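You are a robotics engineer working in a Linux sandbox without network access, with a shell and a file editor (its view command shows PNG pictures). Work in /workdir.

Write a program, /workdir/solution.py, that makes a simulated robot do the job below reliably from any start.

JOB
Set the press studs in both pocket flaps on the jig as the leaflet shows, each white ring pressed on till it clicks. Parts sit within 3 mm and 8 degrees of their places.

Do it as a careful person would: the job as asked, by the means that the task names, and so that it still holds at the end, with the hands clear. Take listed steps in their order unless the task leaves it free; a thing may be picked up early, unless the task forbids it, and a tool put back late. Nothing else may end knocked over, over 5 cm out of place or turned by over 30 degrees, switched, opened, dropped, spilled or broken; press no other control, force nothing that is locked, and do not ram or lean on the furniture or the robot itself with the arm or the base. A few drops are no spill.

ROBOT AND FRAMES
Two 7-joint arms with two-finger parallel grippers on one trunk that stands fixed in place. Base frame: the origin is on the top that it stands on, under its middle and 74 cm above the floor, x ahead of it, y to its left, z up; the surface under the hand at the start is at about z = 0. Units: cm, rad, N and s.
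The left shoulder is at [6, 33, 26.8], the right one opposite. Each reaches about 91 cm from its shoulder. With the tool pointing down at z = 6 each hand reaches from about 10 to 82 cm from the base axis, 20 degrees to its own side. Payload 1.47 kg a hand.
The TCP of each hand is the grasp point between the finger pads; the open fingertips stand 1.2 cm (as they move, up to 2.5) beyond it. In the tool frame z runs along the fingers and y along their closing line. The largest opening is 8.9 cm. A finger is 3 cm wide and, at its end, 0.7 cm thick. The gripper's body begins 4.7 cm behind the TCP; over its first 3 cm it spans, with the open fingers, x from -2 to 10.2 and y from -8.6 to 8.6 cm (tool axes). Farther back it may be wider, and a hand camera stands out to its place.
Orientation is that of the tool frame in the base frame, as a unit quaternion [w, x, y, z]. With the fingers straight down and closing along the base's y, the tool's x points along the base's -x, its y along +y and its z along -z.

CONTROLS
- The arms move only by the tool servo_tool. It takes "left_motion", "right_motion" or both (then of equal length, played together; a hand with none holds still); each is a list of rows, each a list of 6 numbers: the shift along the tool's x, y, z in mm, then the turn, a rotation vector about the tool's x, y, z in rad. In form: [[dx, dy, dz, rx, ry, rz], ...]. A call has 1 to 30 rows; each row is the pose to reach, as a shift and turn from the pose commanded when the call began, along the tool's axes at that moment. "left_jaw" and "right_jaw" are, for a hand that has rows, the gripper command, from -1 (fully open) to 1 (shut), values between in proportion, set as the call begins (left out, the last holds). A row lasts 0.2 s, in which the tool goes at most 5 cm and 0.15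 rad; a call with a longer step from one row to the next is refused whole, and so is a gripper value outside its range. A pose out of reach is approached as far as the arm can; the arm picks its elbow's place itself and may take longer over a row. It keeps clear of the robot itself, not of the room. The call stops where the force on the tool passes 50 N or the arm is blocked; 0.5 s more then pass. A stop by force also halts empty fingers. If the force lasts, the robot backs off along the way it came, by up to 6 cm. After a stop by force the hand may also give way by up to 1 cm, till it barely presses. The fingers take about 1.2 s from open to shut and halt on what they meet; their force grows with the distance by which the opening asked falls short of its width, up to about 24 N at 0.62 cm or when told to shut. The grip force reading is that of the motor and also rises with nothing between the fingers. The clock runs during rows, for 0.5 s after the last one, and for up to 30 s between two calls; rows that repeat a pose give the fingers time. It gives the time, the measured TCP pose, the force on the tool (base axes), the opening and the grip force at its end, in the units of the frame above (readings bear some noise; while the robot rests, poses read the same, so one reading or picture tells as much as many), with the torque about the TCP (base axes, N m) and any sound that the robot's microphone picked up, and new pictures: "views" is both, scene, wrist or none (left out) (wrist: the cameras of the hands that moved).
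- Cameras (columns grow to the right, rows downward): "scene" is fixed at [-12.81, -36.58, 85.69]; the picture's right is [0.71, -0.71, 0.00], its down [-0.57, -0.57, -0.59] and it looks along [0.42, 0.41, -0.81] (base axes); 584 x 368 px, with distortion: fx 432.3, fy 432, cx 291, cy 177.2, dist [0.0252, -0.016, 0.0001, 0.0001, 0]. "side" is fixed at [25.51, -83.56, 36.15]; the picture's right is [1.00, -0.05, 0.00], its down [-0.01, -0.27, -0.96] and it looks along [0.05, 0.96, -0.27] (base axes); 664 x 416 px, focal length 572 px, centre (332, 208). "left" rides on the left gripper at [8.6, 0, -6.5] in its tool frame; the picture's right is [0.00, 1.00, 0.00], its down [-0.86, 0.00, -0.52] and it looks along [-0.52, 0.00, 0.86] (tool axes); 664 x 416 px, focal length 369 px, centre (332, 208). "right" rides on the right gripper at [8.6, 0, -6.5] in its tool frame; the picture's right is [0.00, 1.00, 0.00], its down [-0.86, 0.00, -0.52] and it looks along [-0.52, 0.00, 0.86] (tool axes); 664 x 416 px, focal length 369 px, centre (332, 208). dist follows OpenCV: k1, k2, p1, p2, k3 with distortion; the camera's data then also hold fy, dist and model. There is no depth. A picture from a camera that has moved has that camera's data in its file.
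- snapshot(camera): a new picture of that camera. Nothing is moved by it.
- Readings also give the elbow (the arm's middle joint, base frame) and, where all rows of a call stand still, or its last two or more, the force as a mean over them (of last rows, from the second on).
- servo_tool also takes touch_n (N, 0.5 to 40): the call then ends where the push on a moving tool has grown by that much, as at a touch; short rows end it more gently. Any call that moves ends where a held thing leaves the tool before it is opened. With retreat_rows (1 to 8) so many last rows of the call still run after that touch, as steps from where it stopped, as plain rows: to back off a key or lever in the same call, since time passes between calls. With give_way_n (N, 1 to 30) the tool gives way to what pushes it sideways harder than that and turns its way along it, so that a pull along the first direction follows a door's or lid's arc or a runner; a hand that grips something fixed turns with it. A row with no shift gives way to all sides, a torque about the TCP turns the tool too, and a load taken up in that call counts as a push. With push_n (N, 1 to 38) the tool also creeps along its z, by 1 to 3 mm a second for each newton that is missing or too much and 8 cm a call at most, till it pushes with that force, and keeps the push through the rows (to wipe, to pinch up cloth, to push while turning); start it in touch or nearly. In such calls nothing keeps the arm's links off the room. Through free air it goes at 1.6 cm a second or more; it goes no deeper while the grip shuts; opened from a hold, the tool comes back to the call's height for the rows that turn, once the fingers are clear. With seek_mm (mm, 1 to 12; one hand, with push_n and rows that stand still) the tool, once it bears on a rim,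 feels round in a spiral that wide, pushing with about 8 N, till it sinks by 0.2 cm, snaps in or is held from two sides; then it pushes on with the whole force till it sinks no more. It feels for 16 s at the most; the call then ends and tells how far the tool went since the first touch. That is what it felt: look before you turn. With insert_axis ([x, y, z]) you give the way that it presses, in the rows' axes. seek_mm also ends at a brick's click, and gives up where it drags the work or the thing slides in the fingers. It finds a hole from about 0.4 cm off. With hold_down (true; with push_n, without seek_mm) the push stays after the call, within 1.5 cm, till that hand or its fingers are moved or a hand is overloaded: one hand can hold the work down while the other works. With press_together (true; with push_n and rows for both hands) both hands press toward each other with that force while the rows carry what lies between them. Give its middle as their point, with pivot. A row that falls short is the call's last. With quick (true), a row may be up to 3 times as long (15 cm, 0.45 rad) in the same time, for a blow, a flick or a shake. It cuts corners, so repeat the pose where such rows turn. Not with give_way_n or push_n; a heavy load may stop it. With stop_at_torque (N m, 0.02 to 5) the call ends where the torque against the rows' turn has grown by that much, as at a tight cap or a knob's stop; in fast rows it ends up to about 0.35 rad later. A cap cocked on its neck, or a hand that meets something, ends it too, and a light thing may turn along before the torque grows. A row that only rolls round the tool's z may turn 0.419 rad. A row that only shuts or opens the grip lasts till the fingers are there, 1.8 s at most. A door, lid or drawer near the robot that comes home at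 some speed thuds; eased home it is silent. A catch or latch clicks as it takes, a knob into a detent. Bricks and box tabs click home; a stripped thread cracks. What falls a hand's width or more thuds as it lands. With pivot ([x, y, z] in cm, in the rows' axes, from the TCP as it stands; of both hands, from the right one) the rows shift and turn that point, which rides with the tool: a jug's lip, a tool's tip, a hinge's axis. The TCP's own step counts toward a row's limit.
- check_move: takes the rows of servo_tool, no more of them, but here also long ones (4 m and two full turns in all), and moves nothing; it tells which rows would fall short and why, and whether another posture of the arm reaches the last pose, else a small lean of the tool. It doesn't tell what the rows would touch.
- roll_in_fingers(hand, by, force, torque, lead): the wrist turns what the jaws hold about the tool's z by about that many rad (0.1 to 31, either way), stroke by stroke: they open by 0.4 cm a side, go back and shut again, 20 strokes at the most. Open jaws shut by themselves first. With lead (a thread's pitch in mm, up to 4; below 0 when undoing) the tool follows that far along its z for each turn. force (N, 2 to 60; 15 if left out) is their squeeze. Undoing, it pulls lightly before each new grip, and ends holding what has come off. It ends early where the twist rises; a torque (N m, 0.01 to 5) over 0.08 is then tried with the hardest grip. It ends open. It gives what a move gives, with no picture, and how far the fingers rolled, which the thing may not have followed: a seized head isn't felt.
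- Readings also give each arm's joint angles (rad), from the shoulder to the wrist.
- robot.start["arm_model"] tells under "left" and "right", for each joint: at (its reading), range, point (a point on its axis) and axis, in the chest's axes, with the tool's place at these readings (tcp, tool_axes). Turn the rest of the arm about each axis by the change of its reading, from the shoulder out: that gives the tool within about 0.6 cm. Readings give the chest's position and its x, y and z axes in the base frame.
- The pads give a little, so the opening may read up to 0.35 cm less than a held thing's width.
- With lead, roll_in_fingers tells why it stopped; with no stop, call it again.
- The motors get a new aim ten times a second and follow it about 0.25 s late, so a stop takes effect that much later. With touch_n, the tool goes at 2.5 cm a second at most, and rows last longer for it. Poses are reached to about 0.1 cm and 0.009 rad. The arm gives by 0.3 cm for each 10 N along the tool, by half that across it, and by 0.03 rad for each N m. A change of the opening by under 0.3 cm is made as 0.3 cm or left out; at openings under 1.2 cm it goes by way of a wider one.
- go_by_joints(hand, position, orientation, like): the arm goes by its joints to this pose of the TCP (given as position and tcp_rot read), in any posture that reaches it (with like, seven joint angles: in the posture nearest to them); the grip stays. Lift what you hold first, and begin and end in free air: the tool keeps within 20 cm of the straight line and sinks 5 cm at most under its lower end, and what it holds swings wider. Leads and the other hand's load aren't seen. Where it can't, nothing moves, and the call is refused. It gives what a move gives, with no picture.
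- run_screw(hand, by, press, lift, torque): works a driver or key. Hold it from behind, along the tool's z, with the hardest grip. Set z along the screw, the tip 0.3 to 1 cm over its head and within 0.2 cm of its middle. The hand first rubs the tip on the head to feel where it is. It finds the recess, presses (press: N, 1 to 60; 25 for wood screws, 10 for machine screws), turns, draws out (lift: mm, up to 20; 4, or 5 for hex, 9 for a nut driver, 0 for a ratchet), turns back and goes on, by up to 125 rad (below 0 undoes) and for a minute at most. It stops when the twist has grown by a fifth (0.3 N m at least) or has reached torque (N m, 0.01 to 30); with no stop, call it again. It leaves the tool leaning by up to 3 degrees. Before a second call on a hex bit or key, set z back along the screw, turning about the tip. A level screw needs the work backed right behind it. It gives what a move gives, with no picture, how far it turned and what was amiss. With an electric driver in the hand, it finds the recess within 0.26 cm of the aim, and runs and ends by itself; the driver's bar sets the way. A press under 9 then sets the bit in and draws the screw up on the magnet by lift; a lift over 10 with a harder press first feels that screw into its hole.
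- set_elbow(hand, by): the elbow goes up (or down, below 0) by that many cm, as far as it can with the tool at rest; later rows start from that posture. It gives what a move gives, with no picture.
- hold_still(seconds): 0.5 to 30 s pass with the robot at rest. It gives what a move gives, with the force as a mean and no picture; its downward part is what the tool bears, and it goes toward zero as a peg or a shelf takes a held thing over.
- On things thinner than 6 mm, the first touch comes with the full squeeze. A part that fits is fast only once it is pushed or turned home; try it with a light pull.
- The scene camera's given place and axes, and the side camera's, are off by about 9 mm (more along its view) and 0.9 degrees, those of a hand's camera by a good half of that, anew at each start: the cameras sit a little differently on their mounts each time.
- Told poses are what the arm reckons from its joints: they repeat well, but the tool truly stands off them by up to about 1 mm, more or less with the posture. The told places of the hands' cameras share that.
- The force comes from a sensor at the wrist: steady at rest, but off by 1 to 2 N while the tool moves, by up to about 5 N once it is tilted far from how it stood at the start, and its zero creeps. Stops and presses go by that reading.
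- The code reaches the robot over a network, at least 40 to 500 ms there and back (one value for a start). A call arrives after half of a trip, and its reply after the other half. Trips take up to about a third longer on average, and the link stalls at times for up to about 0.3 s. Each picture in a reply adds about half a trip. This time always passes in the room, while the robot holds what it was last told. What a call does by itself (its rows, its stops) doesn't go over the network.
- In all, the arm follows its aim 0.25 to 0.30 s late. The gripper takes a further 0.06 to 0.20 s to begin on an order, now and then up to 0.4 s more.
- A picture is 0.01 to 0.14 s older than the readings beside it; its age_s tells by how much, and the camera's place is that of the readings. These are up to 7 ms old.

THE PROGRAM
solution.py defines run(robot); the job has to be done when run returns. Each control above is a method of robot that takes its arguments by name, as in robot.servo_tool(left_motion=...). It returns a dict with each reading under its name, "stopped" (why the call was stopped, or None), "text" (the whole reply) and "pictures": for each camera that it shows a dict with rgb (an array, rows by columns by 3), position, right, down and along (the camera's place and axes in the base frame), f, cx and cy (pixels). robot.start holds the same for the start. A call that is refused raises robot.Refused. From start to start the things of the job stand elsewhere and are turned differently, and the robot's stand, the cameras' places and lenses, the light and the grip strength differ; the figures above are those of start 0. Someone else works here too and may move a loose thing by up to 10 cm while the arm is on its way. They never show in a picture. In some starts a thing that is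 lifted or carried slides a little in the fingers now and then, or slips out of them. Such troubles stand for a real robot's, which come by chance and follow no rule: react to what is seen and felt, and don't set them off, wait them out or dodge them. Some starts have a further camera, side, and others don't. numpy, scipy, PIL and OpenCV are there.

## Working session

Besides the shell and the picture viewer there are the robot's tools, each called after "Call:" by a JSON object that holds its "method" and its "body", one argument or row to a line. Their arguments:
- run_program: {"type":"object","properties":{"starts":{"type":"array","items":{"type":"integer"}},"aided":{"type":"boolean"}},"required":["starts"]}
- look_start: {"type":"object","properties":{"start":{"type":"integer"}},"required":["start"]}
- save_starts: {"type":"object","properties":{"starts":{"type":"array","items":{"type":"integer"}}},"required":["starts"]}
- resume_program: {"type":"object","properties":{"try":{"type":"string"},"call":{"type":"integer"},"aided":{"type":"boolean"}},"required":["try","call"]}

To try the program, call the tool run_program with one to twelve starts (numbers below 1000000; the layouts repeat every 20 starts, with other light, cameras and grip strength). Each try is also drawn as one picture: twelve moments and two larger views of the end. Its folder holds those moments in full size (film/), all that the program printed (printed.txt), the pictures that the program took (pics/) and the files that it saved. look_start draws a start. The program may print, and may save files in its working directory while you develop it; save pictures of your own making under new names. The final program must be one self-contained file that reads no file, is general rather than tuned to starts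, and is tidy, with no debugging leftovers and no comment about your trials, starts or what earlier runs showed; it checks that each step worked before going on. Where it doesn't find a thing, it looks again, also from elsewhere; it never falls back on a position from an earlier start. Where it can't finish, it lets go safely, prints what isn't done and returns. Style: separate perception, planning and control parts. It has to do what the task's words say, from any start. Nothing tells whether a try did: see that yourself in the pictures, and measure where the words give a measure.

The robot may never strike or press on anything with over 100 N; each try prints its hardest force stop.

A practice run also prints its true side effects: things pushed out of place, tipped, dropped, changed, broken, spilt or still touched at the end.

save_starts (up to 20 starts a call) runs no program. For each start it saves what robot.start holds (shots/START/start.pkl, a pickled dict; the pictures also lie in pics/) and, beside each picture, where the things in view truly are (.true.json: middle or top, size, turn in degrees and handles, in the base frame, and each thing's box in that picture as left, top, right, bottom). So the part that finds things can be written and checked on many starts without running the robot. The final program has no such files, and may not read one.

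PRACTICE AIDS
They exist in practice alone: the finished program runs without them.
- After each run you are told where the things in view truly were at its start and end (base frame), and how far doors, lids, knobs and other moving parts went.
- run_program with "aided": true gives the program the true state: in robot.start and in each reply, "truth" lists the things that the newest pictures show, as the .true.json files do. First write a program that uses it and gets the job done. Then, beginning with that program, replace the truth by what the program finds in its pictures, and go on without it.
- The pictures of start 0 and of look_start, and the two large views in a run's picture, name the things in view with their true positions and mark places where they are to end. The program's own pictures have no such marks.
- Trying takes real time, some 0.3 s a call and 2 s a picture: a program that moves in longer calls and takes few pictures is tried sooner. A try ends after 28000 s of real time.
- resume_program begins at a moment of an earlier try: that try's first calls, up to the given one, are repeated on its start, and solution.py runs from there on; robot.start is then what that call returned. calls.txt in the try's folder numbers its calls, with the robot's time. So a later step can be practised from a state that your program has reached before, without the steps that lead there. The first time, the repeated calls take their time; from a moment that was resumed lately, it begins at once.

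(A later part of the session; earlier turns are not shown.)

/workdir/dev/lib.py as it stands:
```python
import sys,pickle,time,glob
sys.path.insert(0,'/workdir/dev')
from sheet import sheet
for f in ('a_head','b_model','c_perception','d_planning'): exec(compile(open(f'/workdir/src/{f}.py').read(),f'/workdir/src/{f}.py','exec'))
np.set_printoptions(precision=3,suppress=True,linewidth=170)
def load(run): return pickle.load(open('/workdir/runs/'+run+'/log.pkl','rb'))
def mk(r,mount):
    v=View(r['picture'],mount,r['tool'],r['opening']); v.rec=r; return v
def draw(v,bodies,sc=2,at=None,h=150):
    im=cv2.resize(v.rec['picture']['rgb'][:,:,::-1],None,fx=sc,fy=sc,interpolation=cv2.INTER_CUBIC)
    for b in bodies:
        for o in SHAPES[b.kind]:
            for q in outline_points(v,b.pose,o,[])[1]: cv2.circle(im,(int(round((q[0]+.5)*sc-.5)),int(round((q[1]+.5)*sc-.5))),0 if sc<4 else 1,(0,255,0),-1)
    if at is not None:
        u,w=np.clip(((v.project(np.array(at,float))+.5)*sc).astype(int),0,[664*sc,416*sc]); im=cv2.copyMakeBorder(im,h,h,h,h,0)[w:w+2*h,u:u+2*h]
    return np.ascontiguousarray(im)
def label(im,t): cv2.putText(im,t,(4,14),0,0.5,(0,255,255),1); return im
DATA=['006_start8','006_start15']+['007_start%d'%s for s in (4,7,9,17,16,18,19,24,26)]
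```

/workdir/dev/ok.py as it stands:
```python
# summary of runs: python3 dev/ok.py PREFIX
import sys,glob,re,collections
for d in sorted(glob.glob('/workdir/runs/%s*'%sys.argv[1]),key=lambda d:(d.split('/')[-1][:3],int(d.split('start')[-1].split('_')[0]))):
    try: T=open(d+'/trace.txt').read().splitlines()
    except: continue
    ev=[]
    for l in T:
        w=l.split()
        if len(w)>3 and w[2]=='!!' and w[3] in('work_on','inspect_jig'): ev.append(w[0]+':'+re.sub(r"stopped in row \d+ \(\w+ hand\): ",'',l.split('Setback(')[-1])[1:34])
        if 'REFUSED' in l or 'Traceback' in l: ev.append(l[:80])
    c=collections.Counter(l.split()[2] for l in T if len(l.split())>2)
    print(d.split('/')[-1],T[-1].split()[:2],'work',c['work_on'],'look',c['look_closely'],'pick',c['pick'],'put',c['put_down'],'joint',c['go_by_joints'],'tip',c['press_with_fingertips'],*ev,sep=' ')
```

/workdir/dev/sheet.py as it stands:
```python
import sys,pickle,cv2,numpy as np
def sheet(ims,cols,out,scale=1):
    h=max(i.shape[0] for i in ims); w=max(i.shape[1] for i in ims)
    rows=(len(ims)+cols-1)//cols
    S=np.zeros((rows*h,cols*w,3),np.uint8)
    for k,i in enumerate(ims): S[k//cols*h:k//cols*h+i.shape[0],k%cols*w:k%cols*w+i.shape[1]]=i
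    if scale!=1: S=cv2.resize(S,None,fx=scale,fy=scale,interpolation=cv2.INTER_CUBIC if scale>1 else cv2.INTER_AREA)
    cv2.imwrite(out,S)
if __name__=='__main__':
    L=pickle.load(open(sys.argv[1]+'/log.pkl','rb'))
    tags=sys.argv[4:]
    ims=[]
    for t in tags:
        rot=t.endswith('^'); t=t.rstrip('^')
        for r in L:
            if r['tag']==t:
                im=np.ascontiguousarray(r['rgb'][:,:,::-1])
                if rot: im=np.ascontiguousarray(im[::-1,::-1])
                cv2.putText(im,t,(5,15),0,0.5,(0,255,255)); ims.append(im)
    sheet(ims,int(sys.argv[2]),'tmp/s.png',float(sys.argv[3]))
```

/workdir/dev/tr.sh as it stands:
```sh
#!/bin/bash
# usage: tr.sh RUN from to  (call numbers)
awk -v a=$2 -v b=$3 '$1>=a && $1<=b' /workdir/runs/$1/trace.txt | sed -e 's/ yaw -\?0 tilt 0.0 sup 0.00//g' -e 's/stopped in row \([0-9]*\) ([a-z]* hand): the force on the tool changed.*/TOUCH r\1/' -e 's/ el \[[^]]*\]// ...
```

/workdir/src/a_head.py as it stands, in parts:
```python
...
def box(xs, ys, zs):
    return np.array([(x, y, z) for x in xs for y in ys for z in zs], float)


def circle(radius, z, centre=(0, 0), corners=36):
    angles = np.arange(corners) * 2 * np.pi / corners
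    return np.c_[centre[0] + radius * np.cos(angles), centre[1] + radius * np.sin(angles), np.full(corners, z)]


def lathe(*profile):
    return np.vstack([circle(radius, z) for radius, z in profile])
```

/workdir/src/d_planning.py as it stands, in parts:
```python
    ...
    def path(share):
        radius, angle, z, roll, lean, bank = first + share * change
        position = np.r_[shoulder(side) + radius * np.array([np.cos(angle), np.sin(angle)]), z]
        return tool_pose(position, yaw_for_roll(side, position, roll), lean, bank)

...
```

Call:
{"method": "run_program", "body": {
  "starts": [5,6,10,11,12,13,14,15,16,17,18,19],
  "aided": true
}}

```text
start 5: the program ran to its end; ended at 480 s after 316 calls; force stops 0; side effects: none; picture: runs/012_start5/film.png
truly, at the start (base frame, cm): sewn pocket flap middle [42.2, 9.5, 2.4], turned -87.0 degrees; sewn pocket flap middle [42.2, -28.5, 2.4], turned -93.0 degrees; stud cap middle [16.5, 13.7, 0.7], turned 118.0 degrees; stud cap middle [21.3, -25.9, 1.6], turned 101.0 degrees; stud cap middle [49.1, 1.1, 1.6], turned 167.0 degrees; stud cap middle [46.3, -15.8, 1.6], turned 68.0 degrees; stud ring middle [25.7, -25.0, 1.9], turned -90.0 degrees; stud ring middle [25.7, -31.0, 1.9], turned -90.0 degrees; stud ring middle [31.7, -25.0, 1.9], turned -90.0 degrees; stud ring middle [31.7, -31.0, 1.9], turned -90.0 degrees; press stud leaflet middle [63.8, -8.7, 13.3], turned -89.0 degrees; stud jig middle [31.2, -9.5, 2.5], turned -90.0 degrees; press stud board middle [36.2, -9.5, 1.2], turned -90.0 degrees
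truly, at the end (base frame, cm): sewn pocket flap middle [35.7, -9.6, 3.8], turned -90.0 degrees; sewn pocket flap middle [27.2, -9.5, 3.8], turned -90.0 degrees; stud cap middle [26.0, -12.8, 4.0], turned 139.0 degrees; stud cap middle [34.4, -12.8, 4.0], turned -79.0 degrees; stud cap middle [34.5, -6.3, 4.0], turned -134.0 degrees; stud cap middle [26.0, -6.4, 4.0], turned 146.0 degrees; stud ring middle [34.4, -12.8, 4.3], turned -90.0 degrees; stud ring middle [26.0, -12.8, 4.3], turned -92.0 degrees; stud ring middle [34.5, -6.3, 4.3], turned -90.0 degrees; stud ring middle [26.0, -6.4, 4.3], turned -90.0 degrees; stud jig middle [31.2, -9.5, 2.5], turned -90.0 degrees; press stud board middle [36.2, -9.5, 1.2], turned -90.0 degrees; press stud leaflet middle [63.8, -8.7, 13.3], turned -89.0 degrees
All four press studs are set.

start 6: the program ran to its end; ended at 618 s after 336 calls; force stops 0; side effects: none; picture: runs/012_start6/film.png
truly, at the start (base frame, cm): sewn pocket flap middle [37.2, 19.5, 2.4], turned -87.0 degrees; sewn pocket flap middle [37.2, -18.5, 2.4], turned -93.0 degrees; stud cap middle [17.1, 21.7, 1.6], turned 28.0 degrees; stud cap middle [13.4, 5.0, 0.7], turned 40.0 degrees; stud cap middle [28.6, 20.8, 1.6], turned 140.0 degrees; stud cap middle [44.8, 6.1, 1.6], turned 151.0 degrees; stud ring middle [20.7, -15.0, 1.9], turned -90.0 degrees; stud ring middle [20.7, -21.0, 1.9], turned -90.0 degrees; stud ring middle [26.7, -15.0, 1.9], turned -90.0 degrees; stud ring middle [26.7, -21.0, 1.9], turned -90.0 degrees; press stud leaflet middle [58.6, -0.2, 13.3], turned -90.0 degrees; press stud board middle [31.2, 0.5, 1.2], turned -90.0 degrees; stud jig middle [26.2, 0.5, 2.5], turned -90.0 degrees
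truly, at the end (base frame, cm): sewn pocket flap middle [22.3, 0.6, 3.8], turned -90.0 degrees; sewn pocket flap middle [30.7, 0.6, 3.8], turned -90.0 degrees; stud cap middle [21.0, -2.6, 4.0], turned -114.0 degrees; stud cap middle [21.0, 3.8, 4.0], turned -143.0 degrees; stud cap middle [29.5, -2.7, 4.0], turned 178.0 degrees; stud cap middle [29.5, 3.7, 4.0], turned -148.0 degrees; stud ring middle [29.5, -2.7, 4.3], turned -90.0 degrees; stud ring middle [21.0, -2.6, 4.3], turned -93.0 degrees; stud ring middle [29.5, 3.7, 4.3], turned -86.0 degrees; stud ring middle [21.0, 3.8, 4.3], turned -94.0 degrees; stud jig middle [26.2, 0.5, 2.5], turned -90.0 degrees; press stud board middle [31.2, 0.5, 1.2], turned -90.0 degrees; press stud leaflet middle [58.6, -0.2, 13.3], turned -90.0 degrees
Trying again: the jig was not seen clearly
All four press studs are set.

start 10: the program ran to its end; ended at 550 s after 331 calls; force stops 0; side effects: none; picture: runs/012_start10/film.png
truly, at the start (base frame, cm): sewn pocket flap middle [37.2, 19.5, 2.4], turned -87.0 degrees; sewn pocket flap middle [37.2, -18.5, 2.4], turned -93.0 degrees; stud cap middle [24.1, 22.0, 1.6], turned -56.0 degrees; stud cap middle [16.2, 12.2, 1.6], turned 33.0 degrees; stud cap middle [45.5, 22.3, 1.6], turned 157.0 degrees; stud cap middle [29.8, 13.6, 1.6], turned 16.0 degrees; stud ring middle [20.7, -15.0, 1.9], turned -90.0 degrees; stud ring middle [20.7, -21.0, 1.9], turned -90.0 degrees; stud ring middle [26.7, -15.0, 1.9], turned -90.0 degrees; stud ring middle [26.7, -21.0, 1.9], turned -90.0 degrees; press stud leaflet middle [59.5, -2.2, 13.3], turned -91.0 degrees; stud jig middle [26.2, 0.5, 2.5], turned -90.0 degrees; press stud board middle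 [31.2, 0.5, 1.2], turned -90.0 degrees
truly, at the end (base frame, cm): sewn pocket flap middle [22.3, 0.6, 3.8], turned -90.0 degrees; sewn pocket flap middle [30.6, 0.6, 3.8], turned -91.0 degrees; stud cap middle [29.4, -2.6, 4.0], turned 123.0 degrees; stud cap middle [21.1, -2.7, 4.0], turned 65.0 degrees; stud cap middle [21.1, 3.7, 4.0], turned -155.0 degrees; stud cap middle [29.5, 3.8, 4.0], turned 58.0 degrees; stud ring middle [29.4, -2.6, 4.3], turned -90.0 degrees; stud ring middle [21.1, -2.7, 4.3], turned -90.0 degrees; stud ring middle [29.5, 3.8, 4.3], turned -87.0 degrees; stud ring middle [21.1, 3.7, 4.3], turned -93.0 degrees; stud jig middle [26.2, 0.5, 2.5], turned -90.0 degrees; press stud board middle [31.2, 0.5, 1.2], turned -90.0 degrees; press stud leaflet middle [59.5, -2.2, 13.3], turned -91.0 degrees
Trying again: the cap is not in the fingers
All four press studs are set.

start 11: the program ran to its end; ended at 630 s after 335 calls; force stops 0; side effects: none; picture: runs/012_start11/film.png
truly, at the start (base frame, cm): sewn pocket flap middle [37.2, 9.5, 2.4], turned -87.0 degrees; sewn pocket flap middle [37.2, -28.5, 2.4], turned -93.0 degrees; stud cap middle [17.9, 2.4, 1.6], turned 131.0 degrees; stud cap middle [24.4, 17.3, 1.6], turned -85.0 degrees; stud cap middle [46.1, 0.0, 1.6], turned 120.0 degrees; stud cap middle [45.7, -12.0, 1.6], turned -176.0 degrees; stud ring middle [20.7, -25.0, 1.9], turned -90.0 degrees; stud ring middle [20.7, -31.0, 1.9], turned -90.0 degrees; stud ring middle [26.7, -25.0, 1.9], turned -90.0 degrees; stud ring middle [26.7, -31.0, 1.9], turned -90.0 degrees; press stud leaflet middle [59.3, -5.9, 13.3], turned -88.0 degrees; press stud board middle [31.2, -9.5, 1.2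], turned -90.0 degrees; stud jig middle [26.2, -9.5, 2.5], turned -90.0 degrees
truly, at the end (base frame, cm): sewn pocket flap middle [30.5, -9.6, 3.8], turned -89.0 degrees; sewn pocket flap middle [22.2, -9.5, 3.8], turned -89.0 degrees; stud cap middle [21.0, -6.3, 4.0], turned -100.0 degrees; stud cap middle [21.0, -12.7, 4.0], turned -45.0 degrees; stud cap middle [29.4, -12.8, 4.0], turned 149.0 degrees; stud cap middle [29.3, -6.3, 4.0], turned -91.0 degrees; stud ring middle [21.0, -6.3, 4.3], turned -88.0 degrees; stud ring middle [21.0, -12.7, 4.3], turned -120.0 degrees; stud ring middle [29.3, -6.3, 4.3], turned -90.0 degrees; stud ring middle [29.4, -12.8, 4.3], turned -88.0 degrees; stud jig middle [26.2, -9.5, 2.5], turned -90.0 degrees; press stud board middle [31.2, -9.5, 1.2], turned -90.0 degrees; press stud leaflet middle [59.3, -5.9, 13.3], turned -88.0 degrees
Trying again: stopped in row 6 (left hand): the held thing left the tool; the commanded pose is now the measured one
All four press studs are set.

start 12: the program ran to its end; ended at 443 s after 297 calls; force stops 0; side effects: none; picture: runs/012_start12/film.png
truly, at the start (base frame, cm): sewn pocket flap middle [42.2, 19.5, 2.4], turned -87.0 degrees; sewn pocket flap middle [42.2, -18.5, 2.4], turned -93.0 degrees; stud cap middle [17.0, 1.0, 0.7], turned -26.0 degrees; stud cap middle [21.5, 13.5, 1.6], turned 137.0 degrees; stud cap middle [48.4, 9.9, 1.6], turned 89.0 degrees; stud cap middle [44.6, 1.2, 1.6], turned -95.0 degrees; stud ring middle [25.7, -15.0, 1.9], turned -90.0 degrees; stud ring middle [25.7, -21.0, 1.9], turned -90.0 degrees; stud ring middle [31.7, -15.0, 1.9], turned -90.0 degrees; stud ring middle [31.7, -21.0, 1.9], turned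 -90.0 degrees; stud jig middle [31.2, 0.5, 2.5], turned -90.0 degrees; press stud board middle [36.2, 0.5, 1.2], turned -90.0 degrees; press stud leaflet middle [64.8, 0.9, 13.3], turned -91.0 degrees
truly, at the end (base frame, cm): sewn pocket flap middle [35.7, 0.6, 3.8], turned -90.0 degrees; sewn pocket flap middle [27.3, 0.5, 3.8], turned -90.0 degrees; stud cap middle [26.1, 3.7, 4.0], turned 142.0 degrees; stud cap middle [26.1, -2.7, 4.0], turned 176.0 degrees; stud cap middle [34.4, -2.6, 4.0], turned 140.0 degrees; stud cap middle [34.4, 3.8, 4.0], turned -24.0 degrees; stud ring middle [34.4, -2.6, 4.3], turned -90.0 degrees; stud ring middle [26.1, -2.7, 4.3], turned -93.0 degrees; stud ring middle [34.4, 3.8, 4.3], turned -88.0 degrees; stud ring middle [26.1, 3.7, 4.3], turned -93.0 degrees; stud jig middle [31.2, 0.5, 2.5], turned -90.0 degrees; press stud board middle [36.2, 0.5, 1.2], turned -90.0 degrees; press stud leaflet middle [64.8, 0.9, 13.3], turned -91.0 degrees
All four press studs are set.

start 13: the program ran to its end; ended at 622 s after 328 calls; force stops 0; side effects: none; picture: runs/012_start13/film.png
truly, at the start (base frame, cm): sewn pocket flap middle [42.2, 24.5, 2.4], turned -87.0 degrees; sewn pocket flap middle [42.2, -13.5, 2.4], turned -93.0 degrees; stud cap middle [18.6, -1.0, 0.7], turned -102.0 degrees; stud cap middle [24.0, 24.2, 1.6], turned -132.0 degrees; stud cap middle [36.2, 22.9, 1.6], turned 121.0 degrees; stud cap middle [45.4, 10.5, 1.6], turned 8.0 degrees; stud ring middle [25.7, -10.0, 1.9], turned -90.0 degrees; stud ring middle [25.7, -16.0, 1.9], turned -90.0 degrees; stud ring middle [31.7, -10.0, 1.9], turned -90.0 degrees; stud ring middle [31.7, -16.0, 1.9], turned -90.0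 degrees; press stud leaflet middle [64.2, 3.9, 13.3], turned -92.0 degrees; press stud board middle [36.2, 5.5, 1.2], turned -90.0 degrees; stud jig middle [31.2, 5.5, 2.5], turned -90.0 degrees
truly, at the end (base frame, cm): sewn pocket flap middle [35.7, 5.6, 3.8], turned -90.0 degrees; sewn pocket flap middle [27.1, 5.4, 3.8], turned -91.0 degrees; stud cap middle [26.0, 8.7, 4.0], turned 56.0 degrees; stud cap middle [25.9, 2.3, 4.0], turned -50.0 degrees; stud cap middle [34.4, 8.8, 4.0], turned -137.0 degrees; stud cap middle [34.5, 2.3, 4.0], turned 68.0 degrees; stud ring middle [34.5, 2.3, 4.3], turned -87.0 degrees; stud ring middle [25.9, 2.3, 4.3], turned -94.0 degrees; stud ring middle [34.4, 8.8, 4.3], turned -87.0 degrees; stud ring middle [26.0, 8.7, 4.3], turned -95.0 degrees; stud jig middle [31.2, 5.5, 2.5], turned -90.0 degrees; press stud board middle [36.2, 5.5, 1.2], turned -90.0 degrees; press stud leaflet middle [64.2, 3.9, 13.3], turned -92.0 degrees
Trying again: stopped in row 8 (right hand): the held thing left the tool; the commanded pose is now the measured one
All four press studs are set.

start 14: the program ran to its end; ended at 685 s after 409 calls; force stops 0; side effects: none; picture: runs/012_start14/film.png
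truly, at the start (base frame, cm): sewn pocket flap middle [37.2, 14.5, 2.4], turned -87.0 degrees; sewn pocket flap middle [37.2, -23.5, 2.4], turned -93.0 degrees; stud cap middle [24.6, 24.4, 1.6], turned -172.0 degrees; stud cap middle [12.8, -2.8, 0.7], turned 101.0 degrees; stud cap middle [29.4, 11.1, 1.6], turned 109.0 degrees; stud cap middle [40.2, 0.6, 1.6], turned -132.0 degrees; stud ring middle [20.7, -20.0, 1.9], turned -90.0 degrees; stud ring middle [20.7, -26.0, 1.9], turned -90.0 degrees; stud ring middle [26.7, -20.0, 1.9], turned -90.0 degrees; stud ring middle [26.7, -26.0, 1.9], turned -90.0 degrees; press stud leaflet middle [59.0, -5.6, 13.3], turned -89.0 degrees; press stud board middle [31.2, -4.5, 1.2], turned -90.0 degrees; stud jig middle [26.2, -4.5, 2.5], turned -90.0 degrees
truly, at the end (base frame, cm): sewn pocket flap middle [37.2, 14.5, 2.4], turned -87.0 degrees; sewn pocket flap middle [37.2, -23.5, 2.4], turned -93.0 degrees; stud cap middle [21.0, -1.3, 4.0], turned -122.0 degrees; stud cap middle [12.8, -2.8, 0.7], turned 101.0 degrees; stud cap middle [29.4, -7.8, 4.0], turned 142.0 degrees; stud cap middle [29.4, -1.3, 4.0], turned -72.0 degrees; stud ring middle [20.7, -20.0, 1.9], turned -90.0 degrees; stud ring middle [20.7, -26.0, 1.9], turned -90.0 degrees; stud ring middle [26.7, -20.0, 1.9], turned -90.0 degrees; stud ring middle [26.7, -26.0, 1.9], turned -90.0 degrees; press stud leaflet middle [59.0, -5.6, 13.3], turned -89.0 degrees; press stud board middle [31.2, -4.5, 1.2], turned -90.0 degrees; stud jig middle [26.2, -4.5, 2.5], turned -90.0 degrees
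Trying again: no cap could be taken
Trying again: no cap could be taken
Trying again: no cap could be taken
Trying again: no cap could be taken
Trying again: no cap could be taken
Trying again: no cap could be taken
Trying again: no cap could be taken
Trying again: no cap could be taken
Not done: the near right cap, the far flap, the near flap, the far left ring, the far right ring, the near left ring, the near right ring

start 15: the program ran to its end; ended at 532 s after 316 calls; force stops 0; side effects: none; picture: runs/012_start15/film.png
truly, at the start (base frame, cm): sewn pocket flap middle [42.2, 24.5, 2.4], turned -87.0 degrees; sewn pocket flap middle [42.2, -13.5, 2.4], turned -93.0 degrees; stud cap middle [30.4, 33.8, 1.6], turned 77.0 degrees; stud cap middle [25.8, 31.0, 1.6], turned -117.0 degrees; stud cap middle [49.4, 13.2, 1.6], turned -99.0 degrees; stud cap middle [49.6, 20.4, 1.6], turned -149.0 degrees; stud ring middle [25.7, -10.0, 1.9], turned -90.0 degrees; stud ring middle [25.7, -16.0, 1.9], turned -90.0 degrees; stud ring middle [31.7, -10.0, 1.9], turned -90.0 degrees; stud ring middle [31.7, -16.0, 1.9], turned -90.0 degrees; press stud leaflet middle [64.2, 4.1, 13.3], turned -91.0 degrees; press stud board middle [36.2, 5.5, 1.2], turned -90.0 degrees; stud jig middle [31.2, 5.5, 2.5], turned -90.0 degrees
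truly, at the end (base frame, cm): sewn pocket flap middle [35.7, 5.5, 3.8], turned -91.0 degrees; sewn pocket flap middle [27.2, 5.5, 3.8], turned -90.0 degrees; stud cap middle [26.0, 8.7, 4.0], turned -170.0 degrees; stud cap middle [26.0, 2.3, 4.0], turned -46.0 degrees; stud cap middle [34.5, 8.7, 4.0], turned -43.0 degrees; stud cap middle [34.5, 2.4, 4.0], turned -93.0 degrees; stud ring middle [34.5, 2.4, 4.3], turned -90.0 degrees; stud ring middle [26.0, 2.3, 4.3], turned -87.0 degrees; stud ring middle [34.5, 8.7, 4.3], turned -90.0 degrees; stud ring middle [26.0, 8.7, 4.3], turned -93.0 degrees; stud jig middle [31.2, 5.5, 2.5], turned -90.0 degrees; press stud board middle [36.2, 5.5, 1.2], turned -90.0 degrees; press stud leaflet middle [64.2, 4.1, 13.3], turned -91.0 degrees
All four press studs are set.

start 16: the program ran to its end; ended at 500 s after 319 calls; force stops 0; side effects: none; picture: runs/012_start16/film.png
truly, at the start (base frame, cm): sewn pocket flap middle [42.2, 4.5, 2.4], turned -87.0 degrees; sewn pocket flap middle [42.2, -33.5, 2.4], turned -93.0 degrees; stud cap middle [18.1, 6.3, 0.7], turned 149.0 degrees; stud cap middle [19.1, -22.8, 0.7], turned -34.0 degrees; stud cap middle [51.4, 2.2, 1.6], turned -163.0 degrees; stud cap middle [45.2, -11.2, 1.6], turned 83.0 degrees; stud ring middle [25.7, -30.0, 1.9], turned -90.0 degrees; stud ring middle [25.7, -36.0, 1.9], turned -90.0 degrees; stud ring middle [31.7, -30.0, 1.9], turned -90.0 degrees; stud ring middle [31.7, -36.0, 1.9], turned -90.0 degrees; stud jig middle [31.2, -14.5, 2.5], turned -90.0 degrees; press stud board middle [36.2, -14.5, 1.2], turned -90.0 degrees; press stud leaflet middle [64.6, -15.6, 13.3], turned -89.0 degrees
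truly, at the end (base frame, cm): sewn pocket flap middle [35.5, -14.5, 3.8], turned -90.0 degrees; sewn pocket flap middle [27.1, -14.6, 3.8], turned -90.0 degrees; stud cap middle [26.0, -17.7, 4.0], turned -124.0 degrees; stud cap middle [26.0, -11.3, 4.0], turned 147.0 degrees; stud cap middle [34.4, -17.6, 4.0], turned -170.0 degrees; stud cap middle [34.4, -11.3, 4.0], turned 143.0 degrees; stud ring middle [34.4, -17.6, 4.3], turned -93.0 degrees; stud ring middle [26.0, -17.7, 4.3], turned -86.0 degrees; stud ring middle [34.4, -11.3, 4.3], turned -94.0 degrees; stud ring middle [26.0, -11.3, 4.3], turned -89.0 degrees; stud jig middle [31.2, -14.5, 2.5], turned -90.0 degrees; press stud board middle [36.2, -14.5, 1.2], turned -90.0 degrees; press stud leaflet middle [64.6, -15.6, 13.3], turned -89.0 degrees
All four press studs are set.

start 17: the program ran to its end; ended at 513 s after 330 calls; force stops 0; side effects: none; picture: runs/012_start17/film.png
truly, at the start (base frame, cm): sewn pocket flap middle [42.2, 19.5, 2.4], turned -87.0 degrees; sewn pocket flap middle [42.2, -18.5, 2.4], turned -93.0 degrees; stud cap middle [16.6, -6.2, 0.7], turned 104.0 degrees; stud cap middle [19.2, -15.2, 1.0], turned 40.0 degrees; stud cap middle [49.5, 3.8, 1.6], turned 51.0 degrees; stud cap middle [46.4, -2.8, 1.6], turned 147.0 degrees; stud ring middle [25.7, -15.0, 1.9], turned -90.0 degrees; stud ring middle [25.7, -21.0, 1.9], turned -90.0 degrees; stud ring middle [31.7, -15.0, 1.9], turned -90.0 degrees; stud ring middle [31.7, -21.0, 1.9], turned -90.0 degrees; stud jig middle [31.2, 0.5, 2.5], turned -90.0 degrees; press stud board middle [36.2, 0.5, 1.2], turned -90.0 degrees; press stud leaflet middle [64.2, -3.3, 13.3], turned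 -91.0 degrees
truly, at the end (base frame, cm): sewn pocket flap middle [27.3, 0.4, 3.8], turned -90.0 degrees; sewn pocket flap middle [35.7, 0.5, 3.8], turned -90.0 degrees; stud cap middle [34.5, 3.8, 4.0], turned 82.0 degrees; stud cap middle [26.1, 3.7, 4.0], turned 109.0 degrees; stud cap middle [26.1, -2.7, 4.0], turned -105.0 degrees; stud ring middle [34.5, -2.7, 4.3], turned -93.0 degrees; stud ring middle [26.1, -2.7, 4.3], turned -94.0 degrees; stud ring middle [34.5, 3.8, 4.3], turned -87.0 degrees; stud ring middle [26.1, 3.7, 4.3], turned -93.0 degrees; stud jig middle [31.2, 0.5, 2.5], turned -90.0 degrees; press stud board middle [36.2, 0.5, 1.2], turned -90.0 degrees; press stud leaflet middle [64.2, -3.3, 13.3], turned -91.0 degrees
All four press studs are set.

start 18: the program ran to its end; ended at 480 s after 310 calls; force stops 0; side effects: none; picture: runs/012_start18/film.png
truly, at the start (base frame, cm): sewn pocket flap middle [42.2, 19.5, 2.4], turned -87.0 degrees; sewn pocket flap middle [42.2, -18.5, 2.4], turned -93.0 degrees; stud cap middle [18.8, 13.2, 0.7], turned -16.0 degrees; stud cap middle [19.0, 26.9, 0.7], turned -54.0 degrees; stud cap middle [51.4, 3.7, 1.6], turned 23.0 degrees; stud cap middle [31.4, 13.1, 1.6], turned 66.0 degrees; stud ring middle [25.7, -15.0, 1.9], turned -90.0 degrees; stud ring middle [25.7, -21.0, 1.9], turned -90.0 degrees; stud ring middle [31.7, -15.0, 1.9], turned -90.0 degrees; stud ring middle [31.7, -21.0, 1.9], turned -90.0 degrees; stud jig middle [31.2, 0.5, 2.5], turned -90.0 degrees; press stud board middle [36.2, 0.5, 1.2], turned -90.0 degrees; press stud leaflet middle [63.7, 0.5, 13.3], turned -90.0 degrees
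truly, at the end (base frame, cm): sewn pocket flap middle [27.1, 0.5, 3.8], turned -90.0 degrees; sewn pocket flap middle [35.6, 0.5, 3.8], turned -90.0 degrees; stud cap middle [34.5, -2.6, 4.0], turned 149.0 degrees; stud cap middle [26.0, 3.8, 4.0], turned 148.0 degrees; stud cap middle [26.0, -2.6, 4.0], turned 61.0 degrees; stud cap middle [34.4, 3.8, 4.0], turned 113.0 degrees; stud ring middle [34.5, -2.6, 4.3], turned -87.0 degrees; stud ring middle [26.0, -2.6, 4.3], turned -90.0 degrees; stud ring middle [34.4, 3.8, 4.3], turned -92.0 degrees; stud ring middle [26.0, 3.8, 4.3], turned -88.0 degrees; stud jig middle [31.2, 0.5, 2.5], turned -90.0 degrees; press stud board middle [36.2, 0.5, 1.2], turned -90.0 degrees; press stud leaflet middle [63.7, 0.5, 13.3], turned -90.0 degrees
All four press studs are set.

start 19: the program ran to its end; ended at 414 s after 301 calls; force stops 0; side effects: none; picture: runs/012_start19/film.png
truly, at the start (base frame, cm): sewn pocket flap middle [42.2, 19.5, 2.4], turned -87.0 degrees; sewn pocket flap middle [42.2, -18.5, 2.4], turned -93.0 degrees; stud cap middle [17.9, 15.5, 0.7], turned -108.0 degrees; stud cap middle [25.1, 12.4, 1.6], turned 100.0 degrees; stud cap middle [31.7, 22.0, 2.4], turned -90.0 degrees; stud cap middle [36.4, 20.3, 1.6], turned -86.0 degrees; stud ring middle [25.7, -15.0, 1.9], turned -90.0 degrees; stud ring middle [25.7, -21.0, 1.9], turned -90.0 degrees; stud ring middle [31.7, -15.0, 1.9], turned -90.0 degrees; stud ring middle [31.7, -21.0, 1.9], turned -90.0 degrees; stud jig middle [31.2, 0.5, 2.5], turned -90.0 degrees; press stud board middle [36.2, 0.5, 1.2], turned -90.0 degrees; press stud leaflet middle [64.4, -2.0, 13.3], turned -91.0 degrees
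truly, at the end (base frame, cm): sewn pocket flap middle [27.2, 0.4, 3.8], turned -90.0 degrees; sewn pocket flap middle [35.7, 0.6, 3.8], turned -90.0 degrees; stud cap middle [26.0, 3.6, 4.0], turned -30.0 degrees; stud cap middle [34.5, 3.7, 4.0], turned 110.0 degrees; stud cap middle [26.0, -2.8, 4.0], turned -51.0 degrees; stud cap middle [34.5, -2.6, 4.0], turned -92.0 degrees; stud ring middle [34.5, -2.6, 4.3], turned -90.0 degrees; stud ring middle [26.0, -2.8, 4.3], turned -95.0 degrees; stud ring middle [34.5, 3.7, 4.3], turned -86.0 degrees; stud ring middle [26.0, 3.6, 4.3], turned -96.0 degrees; stud jig middle [31.2, 0.5, 2.5], turned -90.0 degrees; press stud board middle [36.2, 0.5, 1.2], turned -90.0 degrees; press stud leaflet middle [64.4, -2.0, 13.3], turned -91.0 degrees
All four press studs are set.
```

```bash
cd /workdir; python3 dev/ok.py 012 | cut -c1-170; n=$(grep -m1 '!!' runs/012_start14/trace.txt | awk '{print $1}'); dev/tr.sh 012_start14 $((n-40)) $((n)) 150 | grep -v 'refind \[v[0-9]* v\| fit \|-> True\|-> v' | tail -22; echo;  dev/tr.sh 012_start6 0 20 150; n=$(grep -m1 '!!' runs/012_start10/trace.txt | awk '{print $1}'); dev/tr.sh 012_start10 $((n-8)) $((n)) 170 | tail -12
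```

```text
012_start5 ['315', '476'] work 10 look 10 pick 10 put 0 joint 8 tip 0
012_start6 ['335', '613'] work 10 look 10 pick 10 put 0 joint 7 tip 0 17:the jig was not seen clearly')
012_start10 ['330', '545'] work 11 look 11 pick 11 put 0 joint 6 tip 0 32:the cap is not in the fingers')
012_start11 ['334', '626'] work 11 look 11 pick 11 put 0 joint 5 tip 0 298:the held thing left the tool; the
012_start12 ['296', '439'] work 10 look 10 pick 10 put 0 joint 4 tip 0
012_start13 ['327', '617'] work 11 look 12 pick 11 put 0 joint 4 tip 0 264:the held thing left the tool; the
012_start14 ['409', '685'] work 11 look 14 pick 3 put 0 joint 7 tip 0 129:no cap could be taken') 172:no cap could be taken') 210:no cap could be taken') 247:no cap could
012_start15 ['315', '528'] work 10 look 10 pick 10 put 0 joint 8 tip 0
012_start16 ['318', '496'] work 10 look 10 pick 10 put 0 joint 8 tip 0
012_start17 ['329', '509'] work 10 look 11 pick 11 put 1 joint 5 tip 0
012_start18 ['309', '477'] work 10 look 10 pick 10 put 0 joint 3 tip 0
012_start19 ['300', '410'] work 10 look 11 pick 10 put 0 joint 5 tip 0
 90 135 -> -0.05
 90 135 let_go 
 91 137 servo_tool right [21.84, -1.28, 6.3] F [0.0, 0.0, 0.1] w 1.4 0.0 None 
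 92 138 inspect_jig 
 97 145 state ccc------- jig [26.14 -4.51 0. ] y-0 l0 mount [-0.23 -0.17 0.33 0.11 -0.15 -0.1 ]
 97 145 work_on the near right cap
 97 145 fetch cap
100 149 spot_loose v27 -> [<flap [ 37.15 -23.56 2.4 ] yaw 177 tilt 0.0 sup 1.06> <flap [37.29 14.46 2.4 ] yaw 3 tilt 0.0 sup 1.06> <ring [ 20.62 -25.9
103 152 spot_loose v28 -> [<cap [12.78 -2.79 0.25]> <flap [35.73 16.57 2.4 ] yaw 180 tilt 0.0 sup 0.31> <flap [ 35.61 -24.8 2.4 ] yaw 180 tilt 0.0 sup
103 152 take <cap [12.78 -2.79 0.25]>
103 152 use right
103 152 look_closely <cap [12.78 -2.79 0.25]>
106 157 spot_loose v29 -> [<flap [37.11 14.43 2.4 ] yaw 3 tilt 0.0 sup 1.05>]
109 161 spot_loose v30 -> [<flap [ 37.04 -23.5 2.4 ] yaw 176 tilt 0.0 sup 0.86> <flap [37.17 14.53 2.4 ] yaw 3 tilt 0.0 sup 1.05>]
112 167 spot_loose v31 -> [<flap [ 37.19 -23.54 2.4 ] yaw 177 tilt 0.0 sup 0.79> <ring [ 20.63 -25.98 1.89] yaw -0 tilt 0.0 sup 0.93> <ring [ 26.61 -2
118 183 spot_loose v32 -> [<flap [37.12 13.52 2.4 ] yaw 3 tilt 0.0 sup 0.75> <ring [ 26.4 -20.01 1.89] yaw -0 tilt 0.0 sup 0.82>]
123 193 spot_loose v33 -> [<cap [12.77 -2.81 0.25]> <flap [ 37.11 -23.61 2.4 ] yaw 177 tilt 0.0 sup 1.05> <ring [ 20.53 -26.03 1.89] yaw -0 tilt 0.0 s
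126 198 spot_loose v34 -> [<cap [12.55 -2.8 0.25]> <flap [37.14 14.5 2.4 ] yaw 3 tilt 0.0 sup 0.97>]
129 203 spot_loose v35 -> [<cap [12.73 -2.86 0.25]> <flap [ 37.13 -23.18 2.4 ] yaw 177 tilt 0.0 sup 0.83> <ring [ 20.58 -25.97 1.89] yaw -0 tilt 0.0 s
129 203 !! fetch Setback('no cap could be taken')
129 203 !! work_on Setback('no cap could be taken')
129 203 inspect_jig 

 1 2 go_by_joints left [37.96, 26.95, 50.08] F [0.2, -0.2, 0.4] w 8.88 0.0 [ 0.3 -0.3 -0.1 1.6 -0. 1.9 -1.9] None 
 2 4 go_by_joints right [40.88, -6.17, 26.0] F [0.7, 1.7, -0.5] w 8.88 0.1 [ 0.1 0.2 0.4 1.7 0.3 1.6 -2.4] None 
 2 4 inspect_jig 
 2 4 find_jig 
 5 6 refind [v0] <jig [25.3 0.61 0. ] yaw -0 tilt 0.0 sup 0.50> step [-0.05 -0.13 0. 0. 0. -0. ]
 5 6 -> [25.3 0.61 0. ] y-0 l0
 8 12 go_by_joints right [25.28, 0.57, 16.01] F [0.3, 0.4, 0.0] w 1.64 0.1 [ 1.2 -0.2 -0.1 2.4 -0. 0.9 -2.1] None 
 17 27 fit [v1 v2 v3 v4 v5] [<jig [25.53 0.52 0. ] yaw 0 tilt 0.0 sup 0.43>]
 17 27 !! inspect_jig Setback('the jig was not seen clearly')
 17 27 inspect_jig 
 17 27 find_jig 
 27 43 -> <cap [29.83 13.67 1.16] yaw 45 tilt 0.1 sup 1.00>
 28 43 pick <cap [29.83 13.67 1.16] yaw 45 tilt 0.1 sup 1.00> <grasp [30.44 13.15 3.86] y-40 l-0 open 1.6 cost 0.0>
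 30 46 truth [('cap', [29.8, 13.6, 1.6], 0, array([0.78, 0.01, 7.83]))]
 30 46 refind [v9] <cap [29.84 13.65 1.17] yaw 45 tilt 0.1 sup 1.00> step [-0.01 -0.02 0. 0. 0. 0. ]
 32 51 servo_tool right [30.46, 13.11, 3.87] F [-0.1, 0.0, 0.2] w 0.0 20.7 None 
 32 51 !! pick Setback('the cap is not in the fingers')
 32 51 !! take Setback('the cap is not in the fingers')
 32 51 !! fetch Setback('the cap is not in the fingers')
 32 51 !! work_on Setback('the cap is not in the fingers')
 32 51 let_go 
```

```bash
cd /workdir && python3 - <<'E'
import sys; sys.path.insert(0,'dev')
from lib import *
L=load('012_start14')['views']
ims=[label(np.ascontiguousarray(L[k]['picture']['rgb'][:,:,::-1]),str(k)) for k in (28,33,34)]
import glob
f=glob.glob('shots/14/pics/*scene.png')[0]; im=cv2.imread(f); ims.append(cv2.resize(im[120:368,0:396],(664,416),interpolation=cv2.INTER_CUBIC))
for s in (14,0,1,2,3,4):
    g=glob.glob(f'shots/{s}/pics/*side.png')
    if g: ims.append(cv2.imread(g[0])); 
sheet(ims[:6],2,'tmp/s.png',1.0)
E
```

```text
(no output)
```

View /workdir/tmp/s.png

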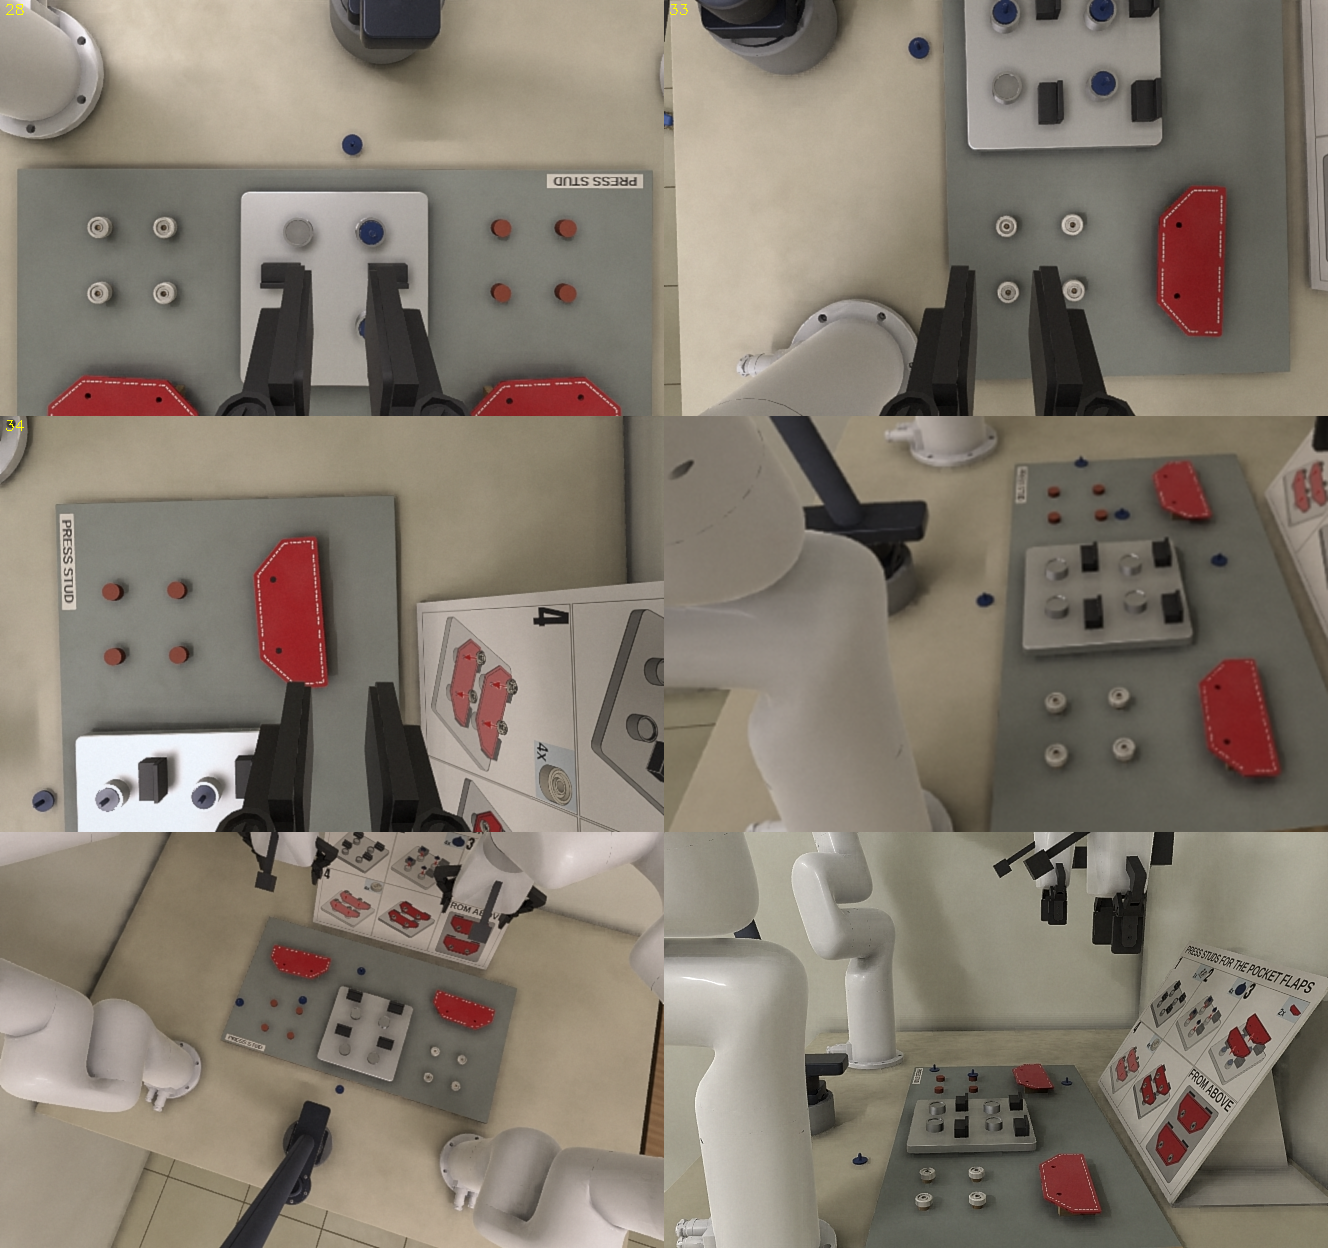

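```bash
cd /workdir && cat > dev/t5.py <<'E'
from lib import *
parts=[lathe((4.8,0),(4.8,5.5)),box((-6.5,7),(-2.8,2.8),(7.5,11)),np.vstack([circle(2.2,11),circle(2.2,45,(-12,0))])]
def ov(p,at=(2,0,10),h=130,sc=2):
    im=cv2.resize(np.ascontiguousarray(p['rgb'][:,:,::-1]),None,fx=sc,fy=sc,interpolation=cv2.INTER_CUBIC)
    im=np.clip(255*(im/255.)**0.7,0,255).astype(np.uint8)
    R=np.array([p['right'],p['down'],p['along']]); pr=lambda P:(lambda l:(np.array([p['cx'],p['cy']])+p['f']*l[:,:2]/np.maximum(l[:,2:],1))*sc)((np.atleast_2d(P)-p['position'])@R.T)
    for s in parts: cv2.polylines(im,[cv2.convexHull(pr(s).astype(np.int32))],True,(0,255,0),1)
    u,w=np.clip(pr(at)[0].astype(int),h,[im.shape[1]-h,im.shape[0]-h]); return np.ascontiguousarray(im[w-h:w+h,u-h:u+h])
ims=[]
for s in range(20):
    S=pickle.load(open(f'/workdir/shots/{s}/start.pkl','rb'))
    for n in ('scene','side'):
        p=S['pictures'].get(n)
        if p is None: continue
        l=(np.array([2,0,10])-p['position'])@np.array([p['right'],p['down'],p['along']]).T
        if abs(l[0]/l[2]*p['f'])<p['cx']-20 and abs(l[1]/l[2]*p['f'])<p['cy']-10: ims.append(label(ov(p),f'{s} {n} {np.round(p["position"]).astype(int)}'))
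L=load('012_start14')['views']
ims=ims[:18]+[ov(L[k]['picture'],sc=1) for k in (28,33)]
sheet(ims,5,'/workdir/tmp/s.png',1.0)
E
cd dev; python3 t5.py
```

```text
(no output)
```

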